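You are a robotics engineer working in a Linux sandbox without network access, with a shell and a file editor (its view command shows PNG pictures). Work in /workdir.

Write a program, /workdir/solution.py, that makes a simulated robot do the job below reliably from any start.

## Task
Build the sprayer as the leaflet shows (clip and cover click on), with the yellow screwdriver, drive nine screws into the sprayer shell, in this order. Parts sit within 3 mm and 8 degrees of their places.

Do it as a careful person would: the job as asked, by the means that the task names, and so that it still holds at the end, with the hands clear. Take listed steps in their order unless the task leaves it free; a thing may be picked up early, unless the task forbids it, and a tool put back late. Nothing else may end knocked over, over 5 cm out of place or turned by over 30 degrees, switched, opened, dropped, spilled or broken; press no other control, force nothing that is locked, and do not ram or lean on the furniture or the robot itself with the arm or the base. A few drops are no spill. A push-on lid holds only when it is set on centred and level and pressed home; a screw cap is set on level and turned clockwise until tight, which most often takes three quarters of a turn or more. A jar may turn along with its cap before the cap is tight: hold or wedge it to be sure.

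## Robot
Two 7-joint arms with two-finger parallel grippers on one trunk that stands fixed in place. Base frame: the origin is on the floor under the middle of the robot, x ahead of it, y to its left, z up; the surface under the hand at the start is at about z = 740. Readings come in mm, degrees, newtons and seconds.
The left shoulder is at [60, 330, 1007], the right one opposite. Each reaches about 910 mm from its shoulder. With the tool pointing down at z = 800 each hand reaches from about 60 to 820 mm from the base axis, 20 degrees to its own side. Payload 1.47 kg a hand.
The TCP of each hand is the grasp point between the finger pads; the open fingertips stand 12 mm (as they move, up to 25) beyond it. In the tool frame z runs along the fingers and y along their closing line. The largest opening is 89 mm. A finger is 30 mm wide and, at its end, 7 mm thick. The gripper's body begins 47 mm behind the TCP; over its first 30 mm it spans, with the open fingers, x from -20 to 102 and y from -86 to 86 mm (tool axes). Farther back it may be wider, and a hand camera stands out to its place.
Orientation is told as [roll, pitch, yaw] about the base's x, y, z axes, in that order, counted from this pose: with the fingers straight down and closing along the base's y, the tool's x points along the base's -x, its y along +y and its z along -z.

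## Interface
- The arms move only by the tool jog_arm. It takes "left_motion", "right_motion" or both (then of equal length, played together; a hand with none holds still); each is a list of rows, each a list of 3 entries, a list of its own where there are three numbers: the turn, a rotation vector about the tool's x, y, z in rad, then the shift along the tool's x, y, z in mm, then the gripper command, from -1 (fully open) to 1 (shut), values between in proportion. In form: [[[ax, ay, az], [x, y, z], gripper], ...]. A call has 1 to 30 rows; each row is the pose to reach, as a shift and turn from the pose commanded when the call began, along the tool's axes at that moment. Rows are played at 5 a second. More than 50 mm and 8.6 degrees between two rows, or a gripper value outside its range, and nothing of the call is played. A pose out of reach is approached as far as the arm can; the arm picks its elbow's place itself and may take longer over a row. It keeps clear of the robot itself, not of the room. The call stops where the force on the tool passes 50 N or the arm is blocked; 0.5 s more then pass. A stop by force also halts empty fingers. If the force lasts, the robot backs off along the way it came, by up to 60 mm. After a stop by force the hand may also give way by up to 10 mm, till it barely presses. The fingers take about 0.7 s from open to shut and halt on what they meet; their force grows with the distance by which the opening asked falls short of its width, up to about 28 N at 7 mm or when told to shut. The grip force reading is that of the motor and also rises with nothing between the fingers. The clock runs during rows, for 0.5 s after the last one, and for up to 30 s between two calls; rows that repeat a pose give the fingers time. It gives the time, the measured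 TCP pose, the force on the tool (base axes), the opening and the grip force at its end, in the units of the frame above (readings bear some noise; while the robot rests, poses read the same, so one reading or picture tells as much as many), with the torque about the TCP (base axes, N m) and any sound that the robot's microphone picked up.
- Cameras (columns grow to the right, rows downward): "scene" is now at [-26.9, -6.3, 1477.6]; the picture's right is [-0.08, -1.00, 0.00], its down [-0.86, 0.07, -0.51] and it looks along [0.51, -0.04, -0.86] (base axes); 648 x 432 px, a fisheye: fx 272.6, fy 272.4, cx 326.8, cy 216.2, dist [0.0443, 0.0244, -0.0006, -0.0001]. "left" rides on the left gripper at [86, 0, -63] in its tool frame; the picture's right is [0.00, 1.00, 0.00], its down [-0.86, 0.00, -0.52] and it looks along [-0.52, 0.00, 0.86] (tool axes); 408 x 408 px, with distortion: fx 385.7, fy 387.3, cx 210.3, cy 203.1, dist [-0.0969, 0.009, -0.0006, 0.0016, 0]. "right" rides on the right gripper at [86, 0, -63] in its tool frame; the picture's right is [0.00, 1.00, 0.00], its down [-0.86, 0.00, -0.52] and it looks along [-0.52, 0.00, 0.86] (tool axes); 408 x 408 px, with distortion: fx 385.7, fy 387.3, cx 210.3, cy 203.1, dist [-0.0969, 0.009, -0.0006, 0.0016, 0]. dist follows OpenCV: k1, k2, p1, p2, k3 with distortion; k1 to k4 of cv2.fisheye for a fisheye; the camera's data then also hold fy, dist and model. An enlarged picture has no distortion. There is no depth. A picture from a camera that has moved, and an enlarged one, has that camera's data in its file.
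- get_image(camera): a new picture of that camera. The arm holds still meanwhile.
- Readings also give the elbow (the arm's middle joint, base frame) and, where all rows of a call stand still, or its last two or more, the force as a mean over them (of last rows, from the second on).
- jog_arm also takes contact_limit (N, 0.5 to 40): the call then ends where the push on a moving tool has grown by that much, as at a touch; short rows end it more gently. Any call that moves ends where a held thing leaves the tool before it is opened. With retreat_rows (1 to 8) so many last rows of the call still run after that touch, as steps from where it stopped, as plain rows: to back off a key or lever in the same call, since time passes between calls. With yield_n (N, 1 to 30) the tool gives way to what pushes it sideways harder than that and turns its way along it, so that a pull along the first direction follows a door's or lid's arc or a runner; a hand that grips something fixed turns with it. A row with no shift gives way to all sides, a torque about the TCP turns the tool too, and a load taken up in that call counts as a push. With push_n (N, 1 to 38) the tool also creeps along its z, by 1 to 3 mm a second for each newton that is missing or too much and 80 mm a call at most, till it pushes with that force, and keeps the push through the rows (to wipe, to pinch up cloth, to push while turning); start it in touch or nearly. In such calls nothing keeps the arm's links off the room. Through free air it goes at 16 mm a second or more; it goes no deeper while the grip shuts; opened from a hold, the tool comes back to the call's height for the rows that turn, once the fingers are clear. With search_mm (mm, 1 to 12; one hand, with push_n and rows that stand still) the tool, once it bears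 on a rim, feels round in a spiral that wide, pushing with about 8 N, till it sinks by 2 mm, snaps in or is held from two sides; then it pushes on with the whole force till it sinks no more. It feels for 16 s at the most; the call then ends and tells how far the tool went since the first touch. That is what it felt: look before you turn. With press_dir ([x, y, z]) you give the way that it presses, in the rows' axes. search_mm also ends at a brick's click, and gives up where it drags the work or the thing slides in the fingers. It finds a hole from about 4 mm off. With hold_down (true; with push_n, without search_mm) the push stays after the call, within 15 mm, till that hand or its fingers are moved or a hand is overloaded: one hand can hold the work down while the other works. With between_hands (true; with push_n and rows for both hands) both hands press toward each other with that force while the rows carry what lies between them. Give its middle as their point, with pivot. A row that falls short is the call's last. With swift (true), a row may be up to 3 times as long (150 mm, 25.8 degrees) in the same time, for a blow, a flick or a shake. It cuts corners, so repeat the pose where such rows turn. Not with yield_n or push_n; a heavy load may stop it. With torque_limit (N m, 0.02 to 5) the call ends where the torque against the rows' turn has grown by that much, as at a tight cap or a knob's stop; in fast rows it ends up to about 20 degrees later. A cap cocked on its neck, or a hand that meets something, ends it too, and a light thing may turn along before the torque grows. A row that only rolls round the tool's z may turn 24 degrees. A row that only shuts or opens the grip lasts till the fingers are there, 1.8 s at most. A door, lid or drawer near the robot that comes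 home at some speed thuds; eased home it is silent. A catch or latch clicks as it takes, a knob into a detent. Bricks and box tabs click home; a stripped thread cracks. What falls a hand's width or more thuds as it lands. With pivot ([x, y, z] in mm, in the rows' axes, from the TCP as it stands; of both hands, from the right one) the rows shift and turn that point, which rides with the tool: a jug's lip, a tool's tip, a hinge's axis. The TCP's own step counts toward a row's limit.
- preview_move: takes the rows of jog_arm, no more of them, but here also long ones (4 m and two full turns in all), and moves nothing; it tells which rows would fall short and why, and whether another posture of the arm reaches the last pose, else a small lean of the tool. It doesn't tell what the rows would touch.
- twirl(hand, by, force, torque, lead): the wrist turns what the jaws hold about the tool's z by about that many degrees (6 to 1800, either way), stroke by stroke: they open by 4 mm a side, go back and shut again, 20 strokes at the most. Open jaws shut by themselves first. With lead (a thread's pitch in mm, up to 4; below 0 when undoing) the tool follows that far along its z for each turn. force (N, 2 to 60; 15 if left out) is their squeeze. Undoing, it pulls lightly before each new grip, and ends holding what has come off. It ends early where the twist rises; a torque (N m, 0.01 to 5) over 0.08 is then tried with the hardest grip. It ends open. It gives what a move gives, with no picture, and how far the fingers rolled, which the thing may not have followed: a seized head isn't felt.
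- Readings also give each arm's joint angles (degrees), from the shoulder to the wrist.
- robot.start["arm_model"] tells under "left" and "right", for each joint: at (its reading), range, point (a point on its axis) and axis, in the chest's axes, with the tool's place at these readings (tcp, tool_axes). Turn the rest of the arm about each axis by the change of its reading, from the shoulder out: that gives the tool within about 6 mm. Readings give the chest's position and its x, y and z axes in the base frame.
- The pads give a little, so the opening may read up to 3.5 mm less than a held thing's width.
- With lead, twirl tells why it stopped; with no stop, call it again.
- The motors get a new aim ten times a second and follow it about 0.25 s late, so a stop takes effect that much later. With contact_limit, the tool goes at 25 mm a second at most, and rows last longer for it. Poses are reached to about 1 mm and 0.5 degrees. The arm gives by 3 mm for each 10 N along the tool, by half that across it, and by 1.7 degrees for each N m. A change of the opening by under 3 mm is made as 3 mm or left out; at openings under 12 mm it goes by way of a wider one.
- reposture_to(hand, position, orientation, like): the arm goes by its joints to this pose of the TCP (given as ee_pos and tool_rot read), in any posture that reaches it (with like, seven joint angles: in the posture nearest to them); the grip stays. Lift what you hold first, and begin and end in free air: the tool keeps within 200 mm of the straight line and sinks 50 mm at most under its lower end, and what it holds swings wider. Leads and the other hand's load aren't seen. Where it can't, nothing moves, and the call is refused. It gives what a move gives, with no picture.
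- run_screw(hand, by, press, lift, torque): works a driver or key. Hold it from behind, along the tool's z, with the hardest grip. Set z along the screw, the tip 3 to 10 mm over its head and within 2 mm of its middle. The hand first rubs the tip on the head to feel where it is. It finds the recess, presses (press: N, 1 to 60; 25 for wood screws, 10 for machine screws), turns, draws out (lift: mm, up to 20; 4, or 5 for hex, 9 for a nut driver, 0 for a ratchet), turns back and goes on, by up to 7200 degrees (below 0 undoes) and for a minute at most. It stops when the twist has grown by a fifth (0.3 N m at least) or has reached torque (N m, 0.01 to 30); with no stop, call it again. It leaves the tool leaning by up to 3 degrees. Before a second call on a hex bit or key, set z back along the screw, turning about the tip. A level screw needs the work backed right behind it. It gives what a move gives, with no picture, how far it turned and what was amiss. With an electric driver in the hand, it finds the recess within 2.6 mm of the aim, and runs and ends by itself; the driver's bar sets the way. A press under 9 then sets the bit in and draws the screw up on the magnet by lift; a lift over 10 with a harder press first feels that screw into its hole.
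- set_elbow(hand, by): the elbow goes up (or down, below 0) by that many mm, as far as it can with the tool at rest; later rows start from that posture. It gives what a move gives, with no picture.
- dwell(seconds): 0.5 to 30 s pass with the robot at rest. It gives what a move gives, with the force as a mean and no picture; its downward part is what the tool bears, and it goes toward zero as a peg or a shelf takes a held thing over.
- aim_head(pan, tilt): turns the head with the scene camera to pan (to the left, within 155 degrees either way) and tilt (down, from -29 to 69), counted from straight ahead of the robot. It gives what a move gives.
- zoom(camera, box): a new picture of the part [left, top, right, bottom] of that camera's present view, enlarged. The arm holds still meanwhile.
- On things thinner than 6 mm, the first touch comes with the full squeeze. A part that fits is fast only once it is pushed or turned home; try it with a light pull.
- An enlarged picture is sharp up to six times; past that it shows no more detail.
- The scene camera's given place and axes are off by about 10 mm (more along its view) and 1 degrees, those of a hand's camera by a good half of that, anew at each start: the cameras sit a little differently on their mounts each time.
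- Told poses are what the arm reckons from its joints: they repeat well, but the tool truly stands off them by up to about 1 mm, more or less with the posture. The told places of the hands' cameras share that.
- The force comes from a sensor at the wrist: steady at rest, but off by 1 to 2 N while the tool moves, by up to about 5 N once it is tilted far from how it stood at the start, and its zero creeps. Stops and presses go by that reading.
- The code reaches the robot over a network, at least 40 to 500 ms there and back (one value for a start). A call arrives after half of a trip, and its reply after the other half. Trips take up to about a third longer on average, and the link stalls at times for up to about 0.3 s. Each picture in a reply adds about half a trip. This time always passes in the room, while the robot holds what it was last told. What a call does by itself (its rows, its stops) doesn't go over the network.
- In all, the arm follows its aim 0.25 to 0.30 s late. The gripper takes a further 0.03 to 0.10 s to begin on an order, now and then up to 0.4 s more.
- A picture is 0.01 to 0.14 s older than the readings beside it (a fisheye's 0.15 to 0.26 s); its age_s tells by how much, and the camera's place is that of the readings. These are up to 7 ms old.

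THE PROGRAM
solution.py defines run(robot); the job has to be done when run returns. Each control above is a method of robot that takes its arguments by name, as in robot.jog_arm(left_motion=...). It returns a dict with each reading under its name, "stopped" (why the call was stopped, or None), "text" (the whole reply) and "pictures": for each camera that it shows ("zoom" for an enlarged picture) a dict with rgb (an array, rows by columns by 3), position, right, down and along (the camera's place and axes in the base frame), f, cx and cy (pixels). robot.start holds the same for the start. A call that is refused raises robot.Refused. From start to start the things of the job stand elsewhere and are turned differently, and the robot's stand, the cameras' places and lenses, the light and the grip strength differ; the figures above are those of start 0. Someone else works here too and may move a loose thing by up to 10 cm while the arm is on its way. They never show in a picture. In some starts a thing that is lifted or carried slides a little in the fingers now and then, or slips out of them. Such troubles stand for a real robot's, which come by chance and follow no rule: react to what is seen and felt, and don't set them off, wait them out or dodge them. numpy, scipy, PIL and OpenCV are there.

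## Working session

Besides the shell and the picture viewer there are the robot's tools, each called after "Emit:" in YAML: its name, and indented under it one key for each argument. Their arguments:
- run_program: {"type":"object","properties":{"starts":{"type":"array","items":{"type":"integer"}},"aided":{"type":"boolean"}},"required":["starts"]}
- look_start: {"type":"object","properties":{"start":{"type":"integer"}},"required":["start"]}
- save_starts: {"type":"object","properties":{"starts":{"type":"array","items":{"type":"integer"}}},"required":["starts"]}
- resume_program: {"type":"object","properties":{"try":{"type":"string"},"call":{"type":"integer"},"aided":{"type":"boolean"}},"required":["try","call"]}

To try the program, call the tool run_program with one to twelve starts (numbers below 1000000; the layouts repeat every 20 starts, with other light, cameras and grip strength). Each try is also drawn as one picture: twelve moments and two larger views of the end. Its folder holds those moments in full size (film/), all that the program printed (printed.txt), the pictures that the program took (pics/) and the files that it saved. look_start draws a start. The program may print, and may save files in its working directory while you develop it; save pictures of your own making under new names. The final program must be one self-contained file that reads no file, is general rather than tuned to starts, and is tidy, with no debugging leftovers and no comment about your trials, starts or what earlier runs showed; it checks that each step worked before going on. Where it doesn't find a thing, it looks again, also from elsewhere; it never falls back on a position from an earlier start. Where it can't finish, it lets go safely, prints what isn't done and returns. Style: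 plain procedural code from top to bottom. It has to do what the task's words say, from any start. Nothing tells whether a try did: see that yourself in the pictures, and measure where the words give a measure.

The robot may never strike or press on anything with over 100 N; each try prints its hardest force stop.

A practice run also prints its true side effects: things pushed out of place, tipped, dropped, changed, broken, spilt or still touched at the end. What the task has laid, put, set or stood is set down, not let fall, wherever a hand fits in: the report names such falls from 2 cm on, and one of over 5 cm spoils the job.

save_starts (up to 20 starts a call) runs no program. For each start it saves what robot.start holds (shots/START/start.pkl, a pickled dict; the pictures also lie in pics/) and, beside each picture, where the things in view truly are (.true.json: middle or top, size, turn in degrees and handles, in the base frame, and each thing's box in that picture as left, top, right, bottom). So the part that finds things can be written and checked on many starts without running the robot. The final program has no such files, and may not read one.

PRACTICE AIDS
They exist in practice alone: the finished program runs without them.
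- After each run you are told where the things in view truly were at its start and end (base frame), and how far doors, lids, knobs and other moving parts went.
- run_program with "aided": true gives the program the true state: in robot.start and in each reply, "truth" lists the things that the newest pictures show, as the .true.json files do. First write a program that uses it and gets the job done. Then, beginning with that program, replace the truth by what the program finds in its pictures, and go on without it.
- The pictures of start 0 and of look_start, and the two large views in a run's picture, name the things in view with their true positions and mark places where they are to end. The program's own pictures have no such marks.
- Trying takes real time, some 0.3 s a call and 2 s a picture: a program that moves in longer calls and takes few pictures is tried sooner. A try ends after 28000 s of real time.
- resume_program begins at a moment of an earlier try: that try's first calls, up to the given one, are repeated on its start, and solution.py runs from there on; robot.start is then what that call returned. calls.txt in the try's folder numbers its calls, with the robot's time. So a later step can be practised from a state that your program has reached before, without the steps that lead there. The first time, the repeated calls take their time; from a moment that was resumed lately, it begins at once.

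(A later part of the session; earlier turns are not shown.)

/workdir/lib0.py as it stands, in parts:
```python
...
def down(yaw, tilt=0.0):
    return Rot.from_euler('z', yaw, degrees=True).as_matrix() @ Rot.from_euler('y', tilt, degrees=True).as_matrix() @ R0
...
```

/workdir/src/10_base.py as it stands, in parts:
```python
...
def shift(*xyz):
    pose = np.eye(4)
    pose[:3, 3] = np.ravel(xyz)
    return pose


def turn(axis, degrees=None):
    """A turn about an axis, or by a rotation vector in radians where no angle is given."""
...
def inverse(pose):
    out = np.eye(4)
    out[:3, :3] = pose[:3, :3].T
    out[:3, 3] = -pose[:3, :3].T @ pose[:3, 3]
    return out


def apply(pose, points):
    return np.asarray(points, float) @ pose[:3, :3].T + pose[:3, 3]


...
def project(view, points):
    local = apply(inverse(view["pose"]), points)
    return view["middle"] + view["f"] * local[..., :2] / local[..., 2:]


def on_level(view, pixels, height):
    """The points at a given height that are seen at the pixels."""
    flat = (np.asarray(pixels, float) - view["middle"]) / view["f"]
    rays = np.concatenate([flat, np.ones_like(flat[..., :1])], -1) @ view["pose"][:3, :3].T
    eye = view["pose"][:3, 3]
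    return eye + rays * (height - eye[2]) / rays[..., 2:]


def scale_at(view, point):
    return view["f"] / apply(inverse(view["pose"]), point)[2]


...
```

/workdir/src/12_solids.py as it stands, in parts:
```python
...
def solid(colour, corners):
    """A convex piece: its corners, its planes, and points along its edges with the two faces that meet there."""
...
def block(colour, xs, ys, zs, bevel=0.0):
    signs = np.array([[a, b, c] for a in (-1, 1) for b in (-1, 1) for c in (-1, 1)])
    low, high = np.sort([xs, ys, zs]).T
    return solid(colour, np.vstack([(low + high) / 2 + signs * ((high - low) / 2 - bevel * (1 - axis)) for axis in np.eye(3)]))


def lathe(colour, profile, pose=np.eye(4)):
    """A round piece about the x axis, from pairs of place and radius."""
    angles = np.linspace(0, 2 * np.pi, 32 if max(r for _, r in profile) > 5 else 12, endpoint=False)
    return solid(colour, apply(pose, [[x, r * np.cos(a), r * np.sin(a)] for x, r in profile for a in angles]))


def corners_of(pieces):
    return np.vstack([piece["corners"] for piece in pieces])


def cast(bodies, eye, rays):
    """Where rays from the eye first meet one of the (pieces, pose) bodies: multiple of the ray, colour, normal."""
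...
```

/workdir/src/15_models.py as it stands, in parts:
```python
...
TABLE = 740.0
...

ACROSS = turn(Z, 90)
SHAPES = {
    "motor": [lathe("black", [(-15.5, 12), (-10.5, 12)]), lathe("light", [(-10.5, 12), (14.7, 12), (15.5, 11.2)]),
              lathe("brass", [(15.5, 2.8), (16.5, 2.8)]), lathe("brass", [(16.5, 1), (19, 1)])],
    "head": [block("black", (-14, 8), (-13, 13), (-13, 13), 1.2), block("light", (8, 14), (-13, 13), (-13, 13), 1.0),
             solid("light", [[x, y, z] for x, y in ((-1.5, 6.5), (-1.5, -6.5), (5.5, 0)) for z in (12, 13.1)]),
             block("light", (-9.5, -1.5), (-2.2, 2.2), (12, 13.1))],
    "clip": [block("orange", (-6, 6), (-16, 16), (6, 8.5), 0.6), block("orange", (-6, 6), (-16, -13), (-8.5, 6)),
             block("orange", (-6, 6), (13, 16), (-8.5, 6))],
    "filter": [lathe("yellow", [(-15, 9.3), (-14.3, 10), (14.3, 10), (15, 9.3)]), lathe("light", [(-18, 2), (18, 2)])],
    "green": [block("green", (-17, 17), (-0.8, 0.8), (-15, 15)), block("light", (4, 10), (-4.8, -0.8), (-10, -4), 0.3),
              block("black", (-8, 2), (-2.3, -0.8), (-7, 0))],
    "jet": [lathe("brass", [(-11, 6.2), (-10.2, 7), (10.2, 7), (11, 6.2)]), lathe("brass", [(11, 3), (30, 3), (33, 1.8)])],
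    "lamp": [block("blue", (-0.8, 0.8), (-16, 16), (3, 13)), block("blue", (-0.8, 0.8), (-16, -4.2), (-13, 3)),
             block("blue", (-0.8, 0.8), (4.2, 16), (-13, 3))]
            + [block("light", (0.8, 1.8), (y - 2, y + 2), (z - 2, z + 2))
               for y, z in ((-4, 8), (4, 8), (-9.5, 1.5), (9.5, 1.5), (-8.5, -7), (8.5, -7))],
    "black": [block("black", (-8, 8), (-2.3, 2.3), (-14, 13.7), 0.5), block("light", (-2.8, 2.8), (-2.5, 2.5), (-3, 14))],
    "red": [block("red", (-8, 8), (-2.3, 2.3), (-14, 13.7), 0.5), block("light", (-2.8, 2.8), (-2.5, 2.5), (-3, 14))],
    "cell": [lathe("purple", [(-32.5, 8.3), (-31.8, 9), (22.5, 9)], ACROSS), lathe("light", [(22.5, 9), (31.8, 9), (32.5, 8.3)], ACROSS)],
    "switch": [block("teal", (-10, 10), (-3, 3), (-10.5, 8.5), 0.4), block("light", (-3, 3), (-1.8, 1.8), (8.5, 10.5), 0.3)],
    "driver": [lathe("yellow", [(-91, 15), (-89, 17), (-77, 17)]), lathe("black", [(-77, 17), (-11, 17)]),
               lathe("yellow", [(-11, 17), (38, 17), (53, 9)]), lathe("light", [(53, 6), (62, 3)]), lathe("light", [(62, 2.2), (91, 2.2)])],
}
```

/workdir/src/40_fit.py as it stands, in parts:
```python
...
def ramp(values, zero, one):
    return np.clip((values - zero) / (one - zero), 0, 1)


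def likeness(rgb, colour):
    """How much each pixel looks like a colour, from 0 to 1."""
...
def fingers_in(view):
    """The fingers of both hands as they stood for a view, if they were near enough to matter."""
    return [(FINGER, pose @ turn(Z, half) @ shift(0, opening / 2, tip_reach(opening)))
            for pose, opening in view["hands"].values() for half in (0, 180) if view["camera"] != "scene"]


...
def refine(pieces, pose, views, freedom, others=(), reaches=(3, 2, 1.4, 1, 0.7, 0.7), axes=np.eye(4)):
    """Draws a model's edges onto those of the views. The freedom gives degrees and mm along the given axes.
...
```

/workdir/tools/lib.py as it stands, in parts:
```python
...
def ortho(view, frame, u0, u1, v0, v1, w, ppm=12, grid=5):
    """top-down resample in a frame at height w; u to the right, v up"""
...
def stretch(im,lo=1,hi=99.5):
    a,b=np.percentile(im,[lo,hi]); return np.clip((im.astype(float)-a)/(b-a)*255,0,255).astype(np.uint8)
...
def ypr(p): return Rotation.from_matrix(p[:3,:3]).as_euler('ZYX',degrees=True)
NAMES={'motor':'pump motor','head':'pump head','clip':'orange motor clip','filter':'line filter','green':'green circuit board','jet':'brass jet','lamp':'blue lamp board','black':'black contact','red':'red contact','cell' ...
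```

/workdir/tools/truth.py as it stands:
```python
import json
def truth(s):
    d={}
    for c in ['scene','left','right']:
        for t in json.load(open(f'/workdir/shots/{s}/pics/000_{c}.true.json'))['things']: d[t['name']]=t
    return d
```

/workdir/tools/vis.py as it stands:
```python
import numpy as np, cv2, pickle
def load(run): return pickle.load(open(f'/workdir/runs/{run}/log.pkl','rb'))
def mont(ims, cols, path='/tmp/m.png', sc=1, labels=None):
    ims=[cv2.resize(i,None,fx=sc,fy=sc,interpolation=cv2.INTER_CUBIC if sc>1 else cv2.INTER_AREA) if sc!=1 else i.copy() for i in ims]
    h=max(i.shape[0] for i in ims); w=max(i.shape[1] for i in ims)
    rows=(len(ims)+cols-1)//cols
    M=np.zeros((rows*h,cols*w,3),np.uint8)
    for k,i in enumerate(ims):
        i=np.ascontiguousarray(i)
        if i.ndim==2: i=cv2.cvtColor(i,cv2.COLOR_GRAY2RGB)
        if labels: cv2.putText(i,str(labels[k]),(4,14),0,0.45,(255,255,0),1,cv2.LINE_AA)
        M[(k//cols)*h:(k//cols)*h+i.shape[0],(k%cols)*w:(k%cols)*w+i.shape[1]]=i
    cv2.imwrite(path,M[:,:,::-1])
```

View /tmp/m.png

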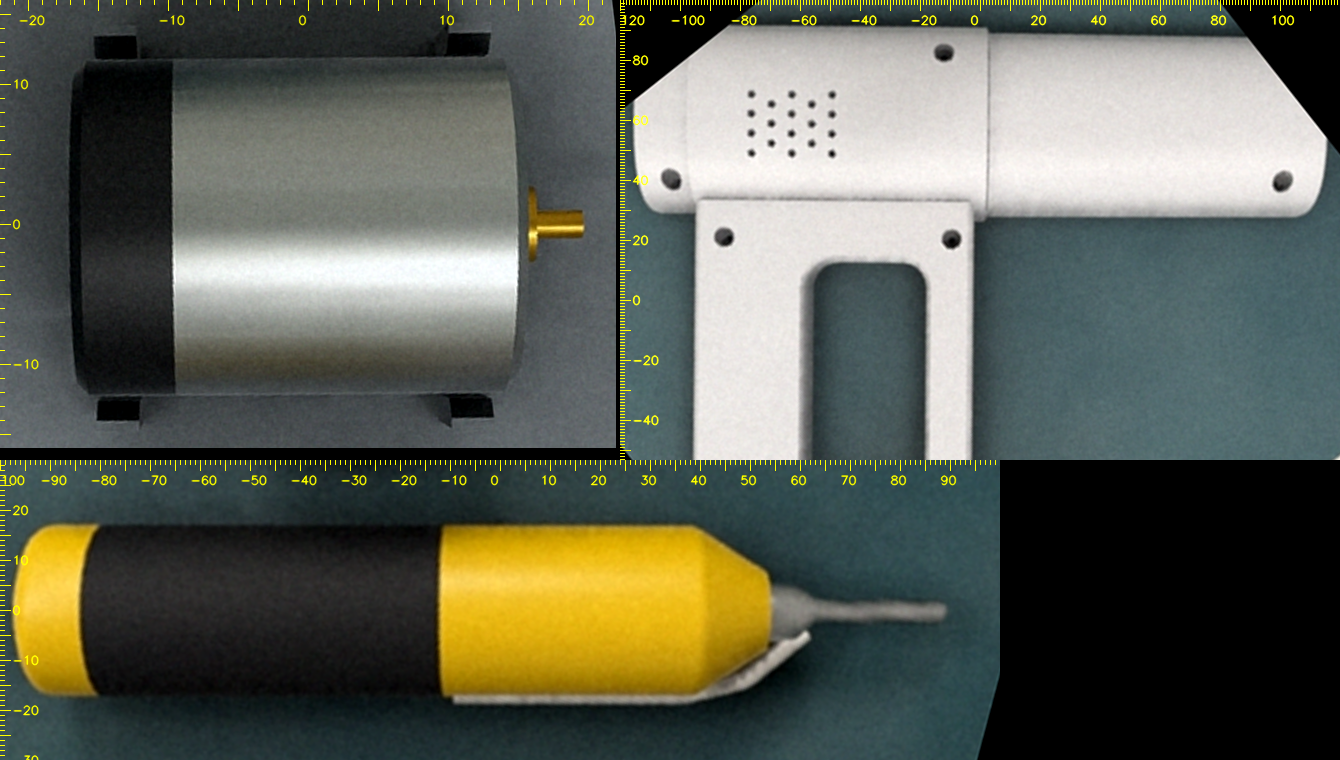

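```bash
cd /workdir; python3 - <<'E'
s=open('src/15_models.py').read()
s=s[:s.index('ACROSS =')]+'''ACROSS = turn(Z, 90)
SHAPES = {
    "motor": [lathe("black", [(-15.5, 11.4), (-14.9, 12), (-8.9, 12)]), lathe("light", [(-8.9, 12), (14.1, 12), (15, 11.1)]),
              lathe("brass", [(16, 2.8), (17, 2.8)]), lathe("brass", [(17, 1), (20.2, 1)])],
    "head": [block("black", (-14, 7), (-13, 13), (-13, 13), 1.5), block("light", (7, 14), (-13, 13), (-13, 13), 1.4),
             solid("light", [[x, y, z] for x, y in ((-3.4, 6.4), (-3.4, -6.4), (4, 0)) for z in (12, 13.1)]),
             block("light", (-10.2, -3.4), (-2.2, 2.2), (12, 13.1))],
    "clip": [block("orange", (-6, 6), (-16, 16), (6, 8.5), 0.6)]
            + [solid("orange", [[x, side * y, z] for x in (-6, 6) for y, z in ((12.6, 6), (15.8, 6), (15.8, -8.4), (13.6, -8.4), (12.6, -7))])
               for side in (-1, 1)],
    "filter": [lathe("yellow", [(-15, 9.3), (-14.3, 9.9), (14.3, 9.9), (15, 9.3)]), lathe("light", [(-18, 2), (18, 2)])],
    "green": [block("green", (-17, 17), (-0.8, 0.8), (-15, 15)), block("light", (4, 10), (-5, -0.8), (-11, -4), 0.3),
              block("black", (-8, 2), (-2.5, -0.8), (-9, -1))],
    "jet": [lathe("brass", [(-11, 6.2), (-10.2, 7), (10.2, 7), (11, 6.2)]), lathe("brass", [(11, 3.1), (30.3, 3.1), (33, 1.8)])],
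    "lamp": [block("blue", (-0.8, 0.8), (-16, 16), (1.5, 13))]
            + [block("blue", (-0.8, 0.8), (4.4 * side, 16 * side), (-13, 1.5)) for side in (-1, 1)]
            + [block("light", (0.8, 1.8), (y * side - 2, y * side + 2), (z - 2, z + 2))
               for y, z in ((4, 8), (9.5, 2), (8.5, -6)) for side in (-1, 1)],
    "black": [block("black", (-8, 8), (-2.25, 2.25), (-14, 13.7), 0.6), block("light", (-2.8, 2.8), (-2.5, 2.5), (-2.2, 14))],
    "red": [block("red", (-8, 8), (-2.25, 2.25), (-14, 13.7), 0.6), block("light", (-2.8, 2.8), (-2.5, 2.5), (-2.2, 14))],
    "cell": [lathe("purple", [(-32.3, 8), (-31.3, 9), (22.7, 9)], ACROSS), lathe("light", [(22.7, 9), (31.3, 9), (32.3, 8)], ACROSS)],
    "switch": [block("teal", (-10, 10), (-3.2, 3.2), (-10.5, 8.8), 0.4), block("light", (-3, 3), (-1.6, 1.6), (8.8, 10.6), 0.3)],
    "driver": [lathe("yellow", [(-91, 14), (-88, 17), (-77, 17)]), lathe("black", [(-77, 17), (-9, 17)]),
               lathe("yellow", [(-9, 17), (41, 17), (55, 8)]), lathe("light", [(55, 5.5), (60, 4.5), (65, 2)]),
               lathe("light", [(65, 1.9), (91, 1.9)])],
}

# The ways in which a thing can lie: as in the shell, on an end, on a side, or upside down.
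UPRIGHT, OVER = np.eye(4), turn(X, 180)
ON_REAR, ON_FRONT, ON_LEFT, ON_RIGHT = turn(Y, -90), turn(Y, 90), turn(X, -90), turn(X, 90)
LIES = {
    "motor": [UPRIGHT, ON_REAR, ON_FRONT], "filter": [UPRIGHT, ON_REAR], "jet": [UPRIGHT, ON_REAR], "cell": [UPRIGHT],
    "head": [UPRIGHT, ON_LEFT, ON_RIGHT, OVER, ON_REAR, ON_FRONT], "clip": [UPRIGHT, ON_REAR, OVER, ON_LEFT],
    "green": [UPRIGHT, ON_LEFT, ON_RIGHT], "lamp": [UPRIGHT, ON_REAR, ON_FRONT],
    "black": [UPRIGHT, ON_LEFT, ON_REAR, OVER], "red": [UPRIGHT, ON_LEFT, ON_REAR, OVER],
    "switch": [UPRIGHT, ON_LEFT, ON_REAR], "driver": [UPRIGHT], "cover": [UPRIGHT],
}
'''
open('src/15_models.py','w').write(s)
E
cat > src/45_search.py <<'E'


def cut_out(view, point, field, density):
    """A part of a view about a point, some field mm wide, at so many pixels per mm."""
    factor, size = density / scale_at(view, point), int(field * density)
    offset = size / 2 - project(view, point) * factor
    smooth = cv2.GaussianBlur(view["rgb"], (0, 0), max(0.3, 0.4 / factor))
    rgb = cv2.warpAffine(smooth, np.column_stack([np.eye(2) * factor, offset]), (size, size), borderValue=(255, 0, 255))
    return dict(view, rgb=rgb, f=view["f"] * factor, middle=view["middle"] * factor + offset)


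def paint(bodies, view, low, high):
    """The colours that the bodies would show in a box of a view."""
    columns, rows = np.meshgrid(np.arange(low[0], high[0]), np.arange(low[1], high[1]))
    flat = (np.column_stack([columns.ravel(), rows.ravel()]) - view["middle"]) / view["f"]
    rays = np.column_stack([flat, np.ones(len(flat))]) @ view["pose"][:3, :3].T
    return cast(bodies, view["pose"][:3, 3], rays)[1].reshape(columns.shape)


def colour_maps(pieces, view):
    """For each colour of a model, how much the pixels have it, and how rare it is in the view."""
    maps = {colour: likeness(view["rgb"], colour) for colour in {piece["colour"] for piece in pieces}}
    return {colour: (like, 1 - 0.7 * like.mean()) for colour, like in maps.items()}


def colour_match(pieces, pose, view, maps, slide, others=()):
    """How well a model's colours match a view, at best 1, when it is slid by up to so many pixels; and that slide."""
    pixels = project(view, apply(pose, corners_of(pieces)))
    size = np.array(view["rgb"].shape[1::-1])
    low = np.clip(pixels.min(0).astype(int) - 3, slide, size - slide)
    high = np.clip(pixels.max(0).astype(int) + 5, slide, size - slide)
    if (high - low).min() < 3:
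        return -1.0, np.zeros(2)
    painted = paint([(pieces, pose), *others], view, low, high)
    score, most = 0.0, 1e-6
    for colour, (like, rare) in maps.items():
        inside = (painted == colour).astype(np.float32)
        around = cv2.dilate(inside, np.ones((5, 5))) * (painted == "")
        window = like[low[1] - slide:high[1] + slide, low[0] - slide:high[0] + slide]
        mask = inside - around * rare ** 2
        score = score + cv2.matchTemplate(window, mask.astype(np.float32), cv2.TM_CCORR) - inside.sum() * (1 - rare)
        score = score - (inside.sum() - cv2.matchTemplate(window, inside, cv2.TM_CCORR)) * 0.5
        most += inside.sum() * rare
    row, column = np.unravel_index(score.argmax(), score.shape)
    return score.max() / most, np.array([column, row]) - slide


def span(name):
    return np.ptp(corners_of(SHAPES[name]), axis=0).max()


def resting(name, lie, point, level):
    """The pose of a thing that lies in the given way on a level."""
    return shift(point[0], point[1], level - apply(lie, corners_of(SHAPES[name]))[:, 2].min()) @ lie


def search(name, view, point, reach, poses, others=()):
    """Slides each pose over a view by up to reach mm from the point. Returns (match, pose) pairs, the best first."""
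    density = np.clip(36 / span(name), 0.35, 1.3)
    small = cut_out(view, point, 2 * reach + 1.6 * span(name) + 12, density)
    maps, found = colour_maps(SHAPES[name], small), []
    for pose in poses:
        pose = shift(on_level(small, project(small, point), pose[2, 3]) - pose[:3, 3]) @ pose
        match, slide = colour_match(SHAPES[name], pose, small, maps, int(reach * density), others)
        found.append((match, shift(on_level(small, project(small, pose[:3, 3]) + slide, pose[2, 3]) - pose[:3, 3]) @ pose))
    return sorted(found, key=lambda pair: -pair[0])


def judge(name, pose, views, others=()):
    """How well the colours of a thing at a pose match the views."""
    matches = []
    for view in views:
        small = cut_out(view, pose[:3, 3], 1.8 * span(name) + 20, min(np.clip(70 / span(name), 0.6, 2.5), scale_at(view, pose[:3, 3])))
        matches.append(colour_match(SHAPES[name], pose, small, colour_maps(SHAPES[name], small), 0, list(others) + fingers_in(view))[0])
    return np.mean(matches)


def colour_spots(name, views, count):
    """The places on the bench where the colours of a thing gather, with the view that shows each."""
    spots = []
    colours = {piece["colour"] for piece in SHAPES[name]}
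    colours = colours - {"light", "black"} if name not in ("motor", "head", "black") else {"light", "black"}
    for view in views:
        middle = on_level(view, np.array(view["rgb"].shape[1::-1]) / 2, TABLE + 12)
        sigma = 0.25 * span(name) * scale_at(view, middle)
        strength = np.inf
        for colour in colours:
            like = cv2.resize(likeness(view["rgb"], colour), None, fx=0.25, fy=0.25, interpolation=cv2.INTER_AREA)
            near, far = (cv2.GaussianBlur(like, (0, 0), k * sigma / 4) for k in (1, 3))
            strength = np.minimum(strength, near - far if colour != "light" else 4 * near)
        peaks = (strength == cv2.dilate(strength, np.ones((7, 7)))) & (strength > 0.02)
        for row, column in zip(*np.nonzero(peaks)):
            pixel = 4 * np.array([column, row]) + 1.5
            inset = min(*pixel, *(np.array(view["rgb"].shape[1::-1]) - pixel))
            spots.append((strength[row, column] * ramp(inset, 0, 4 * sigma), on_level(view, pixel, TABLE + 12), view))
    chosen = []
    for _, point, view in sorted(spots, key=lambda spot: -spot[0]):
        if len(chosen) < count and all(np.linalg.norm(point - other) > 0.6 * span(name) for other, _ in chosen):
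            chosen.append((point, view))
    return chosen
E
cat > /tmp/a.py <<'E'
exec(open('/workdir/tools/lib.py').read())
from truth import truth
import time
for run,s in (('011_start0',0),('010_start7',7)):
    L=load(run); V=[v for v in L if v['tag'].startswith('survey')]; T=truth(s)
    for n in SHAPES:
        t0=time.time(); c=np.array(T[NAMES[n]]['centre']) if NAMES[n] in T else np.zeros(3); out=[]
        for pt,v in colour_spots(n,V,6):
            poses=[resting(n,turn(Z,a)@lie,pt,745) for lie in LIES[n][:3] for a in range(0,360,20)]
            m,p=search(n,v,pt,0.4*span(n),poses)[0]
            p,sh=refine(SHAPES[n],p,[v],np.array([2,2,15,5,5,1.]))
            out.append('%s%.2f/%.2f/%.2f'%('*' if np.linalg.norm(p[:3,3]-c)<15 else '',m,judge(n,p,[v]),sh))
        print(s,n,*out,round(time.time()-t0,1))
E
python3 /tmp/a.py
```

```text
0 motor 0.72/0.80/0.26 0.72/0.79/0.19 0.38/0.37/0.30 0.67/0.68/0.27 0.57/0.61/0.14 0.54/0.66/0.18 2.6
0 head 0.66/0.68/0.44 0.71/0.71/0.27 0.44/0.49/0.33 *0.63/0.75/0.78 0.40/0.43/0.30 0.77/0.75/0.14 2.6
0 clip 0.74/0.77/0.15 0.65/0.68/0.20 0.43/0.44/0.28 *0.58/0.88/0.91 0.40/0.40/0.18 0.58/0.63/0.21 1.3
0 filter 0.73/0.83/0.22 0.77/0.81/0.29 *0.82/0.86/0.81 0.25/0.22/0.27 -0.11/-0.10/0.24 -0.13/-0.14/0.29 1.4
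0 green *0.31/0.36/0.73 -0.42/-0.42/0.10 0.8
0 jet 0.54/0.74/0.21 0.51/0.69/0.28 0.52/0.55/0.13 0.57/0.68/0.34 0.50/0.57/0.28 0.33/0.36/0.22 0.9
0 lamp 0.53/0.60/0.12 0.52/0.52/0.23 0.61/0.62/0.23 0.37/0.40/0.07 0.60/0.61/0.21 0.39/0.52/0.28 2.2
0 black 0.55/0.51/0.31 0.44/0.43/0.27 0.52/0.53/0.37 0.41/0.45/0.19 0.43/0.46/0.33 0.46/0.44/0.25 1.5
0 red *0.70/0.71/0.90 0.34/0.45/0.41 0.04/0.01/0.40 -0.26/-0.25/0.40 -0.24/-0.29/0.63 -0.25/-0.23/0.40 1.3
0 cell *0.70/0.78/0.73 0.13/0.16/0.30 0.48/0.64/0.40 0.5
0 switch 0.35/0.33/0.39 *0.62/0.67/0.82 -0.05/-0.02/0.38 -0.40/-0.40/0.00 -0.37/-0.38/0.00 -0.34/-0.32/0.06 1.3
0 driver *0.57/0.82/0.71 -0.24/-0.20/0.12 -0.40/-0.39/0.17 0.8
7 motor 0.69/0.76/0.21 0.49/0.55/0.31 0.53/0.54/0.10 0.70/0.80/0.31 0.65/0.69/0.25 0.67/0.74/0.18 2.4
7 head 0.65/0.68/0.47 0.74/0.73/0.09 *0.83/0.87/0.77 0.46/0.46/0.18 0.77/0.76/0.33 0.66/0.63/0.06 2.4
7 clip 0.73/0.68/0.27 *0.75/0.91/0.88 0.77/0.71/0.24 0.75/0.81/0.17 0.75/0.81/0.13 0.73/0.82/0.24 1.2
7 filter 0.76/0.83/0.32 0.63/0.57/0.38 *0.74/0.74/0.69 0.06/0.05/0.27 -0.09/-0.10/0.41 -0.12/-0.13/0.37 1.2
7 green *0.20/0.29/0.61 0.5
7 jet 0.55/0.74/0.22 0.68/0.78/0.37 0.35/0.43/0.38 *0.73/0.74/0.72 0.05/0.10/0.17 0.19/0.18/0.34 0.8
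7 lamp 0.72/0.73/0.25 0.68/0.77/0.05 0.69/0.76/0.15 0.77/0.78/0.25 0.74/0.79/0.19 0.74/0.82/0.03 2.1
7 black 0.51/0.48/0.31 0.43/0.43/0.28 0.49/0.56/0.32 0.48/0.51/0.18 0.43/0.48/0.30 0.46/0.46/0.29 1.4
7 red *0.72/0.73/0.81 0.06/0.03/0.41 0.45/0.50/0.43 -0.19/-0.26/0.43 -0.24/-0.21/0.35 -0.27/-0.26/0.20 1.3
7 cell *0.72/0.76/0.70 0.18/0.18/0.43 0.47/0.53/0.44 0.5
7 switch *0.43/0.46/0.88 0.33/0.30/0.43 -0.08/-0.04/0.37 -0.36/-0.37/0.06 0.9
7 driver *0.72/0.78/0.78 -0.23/-0.23/0.12 0.6
```

```bash
cd /workdir; cat > /tmp/a.py <<'E'
exec(open('/workdir/tools/lib.py').read())
from truth import truth
L=load('011_start0'); P=pickle.load(open('/tmp/P.pkl','rb')); D={v['tag']:v for v in L}
B=shift(543.6,166.6,745.7)@turn(Z,-96.2)
for n in ['motor','filter','green','jet','lamp','red','black','cell']:
    V=[v for v in L if v['tag'].startswith(NAMES[n])]
    p,s=refine(SHAPES[n],P[n],V,np.array([2,2,5,3,3,3.])); P[n]=p; print(n,(inverse(B)@p)[:3,3],round(s,2),ypr(p))
side=np.array([[1,0,0,0],[0,0,-1,0],[0,1,0,0],[0,0,0,1.]])
def lev(n): return shift(P[n][:3,3])@turn(Z,-96.2)
ims=[stretch(ortho(D['line filter 180'],lev('filter')@side,-20,20,-16,14,-12.3,9)),stretch(ortho(D['brass jet 180'],lev('jet')@side,-20,20,-16,14,-9.3,9)),
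 stretch(ortho(D['pump motor 270'],lev('motor')@turn(Z,90)@side,-20,20,-16,14,-14.3,9)),stretch(ortho(D['green circuit board 0'],lev('green')@side,-20,20,-20,10,2.8,9))]
S,W=pickle.load(open('/tmp/seats.pkl','rb'))
sv=[v for v in L if v['tag']=='survey']
S0=shift(553,-100,771.65)@turn(Z,-90)
a=np.max([ortho(v,S0,-140,290,-120,190,-25.5,2.2,10) for v in (sv[2],sv[1],sv[7],sv[6])],0)
b=np.max([ortho(v,B,-120,120,-120,120,0,2.2,10) for v in (sv[2],sv[3])],0)
M=np.zeros((270+682,1480,3),np.uint8)
for k,i in enumerate(ims): M[:270,k*360:k*360+360]=i
M[270:,:946]=a; M[270:270+528,950:950+528]=b
mont([M],1)
E
python3 /tmp/a.py
```

```text
motor [-68.48  77.28  13.91] 0.91 [-96.33  -0.18  -0.75]
filter [-68.41  10.12  11.89] 0.81 [-96.4    0.46   1.65]
green [67.41 78.44 17.  ] 0.92 [-96.1   -0.01   0.65]
jet [-8.22 10.79  8.97] 0.93 [-96.3    0.33  -0.67]
lamp [71.8  11.43 15.02] 0.91 [-96.16  -0.29   0.17]
red [-21.55 -37.19  16.14] 0.77 [-96.12  -0.33  -0.39]
black [-21.38 -87.25  15.7 ] 0.86 [-95.65  -0.24   0.24]
cell [-77.89 -63.96  11.03] 0.74 [-95.93   2.87  -0.07]
```

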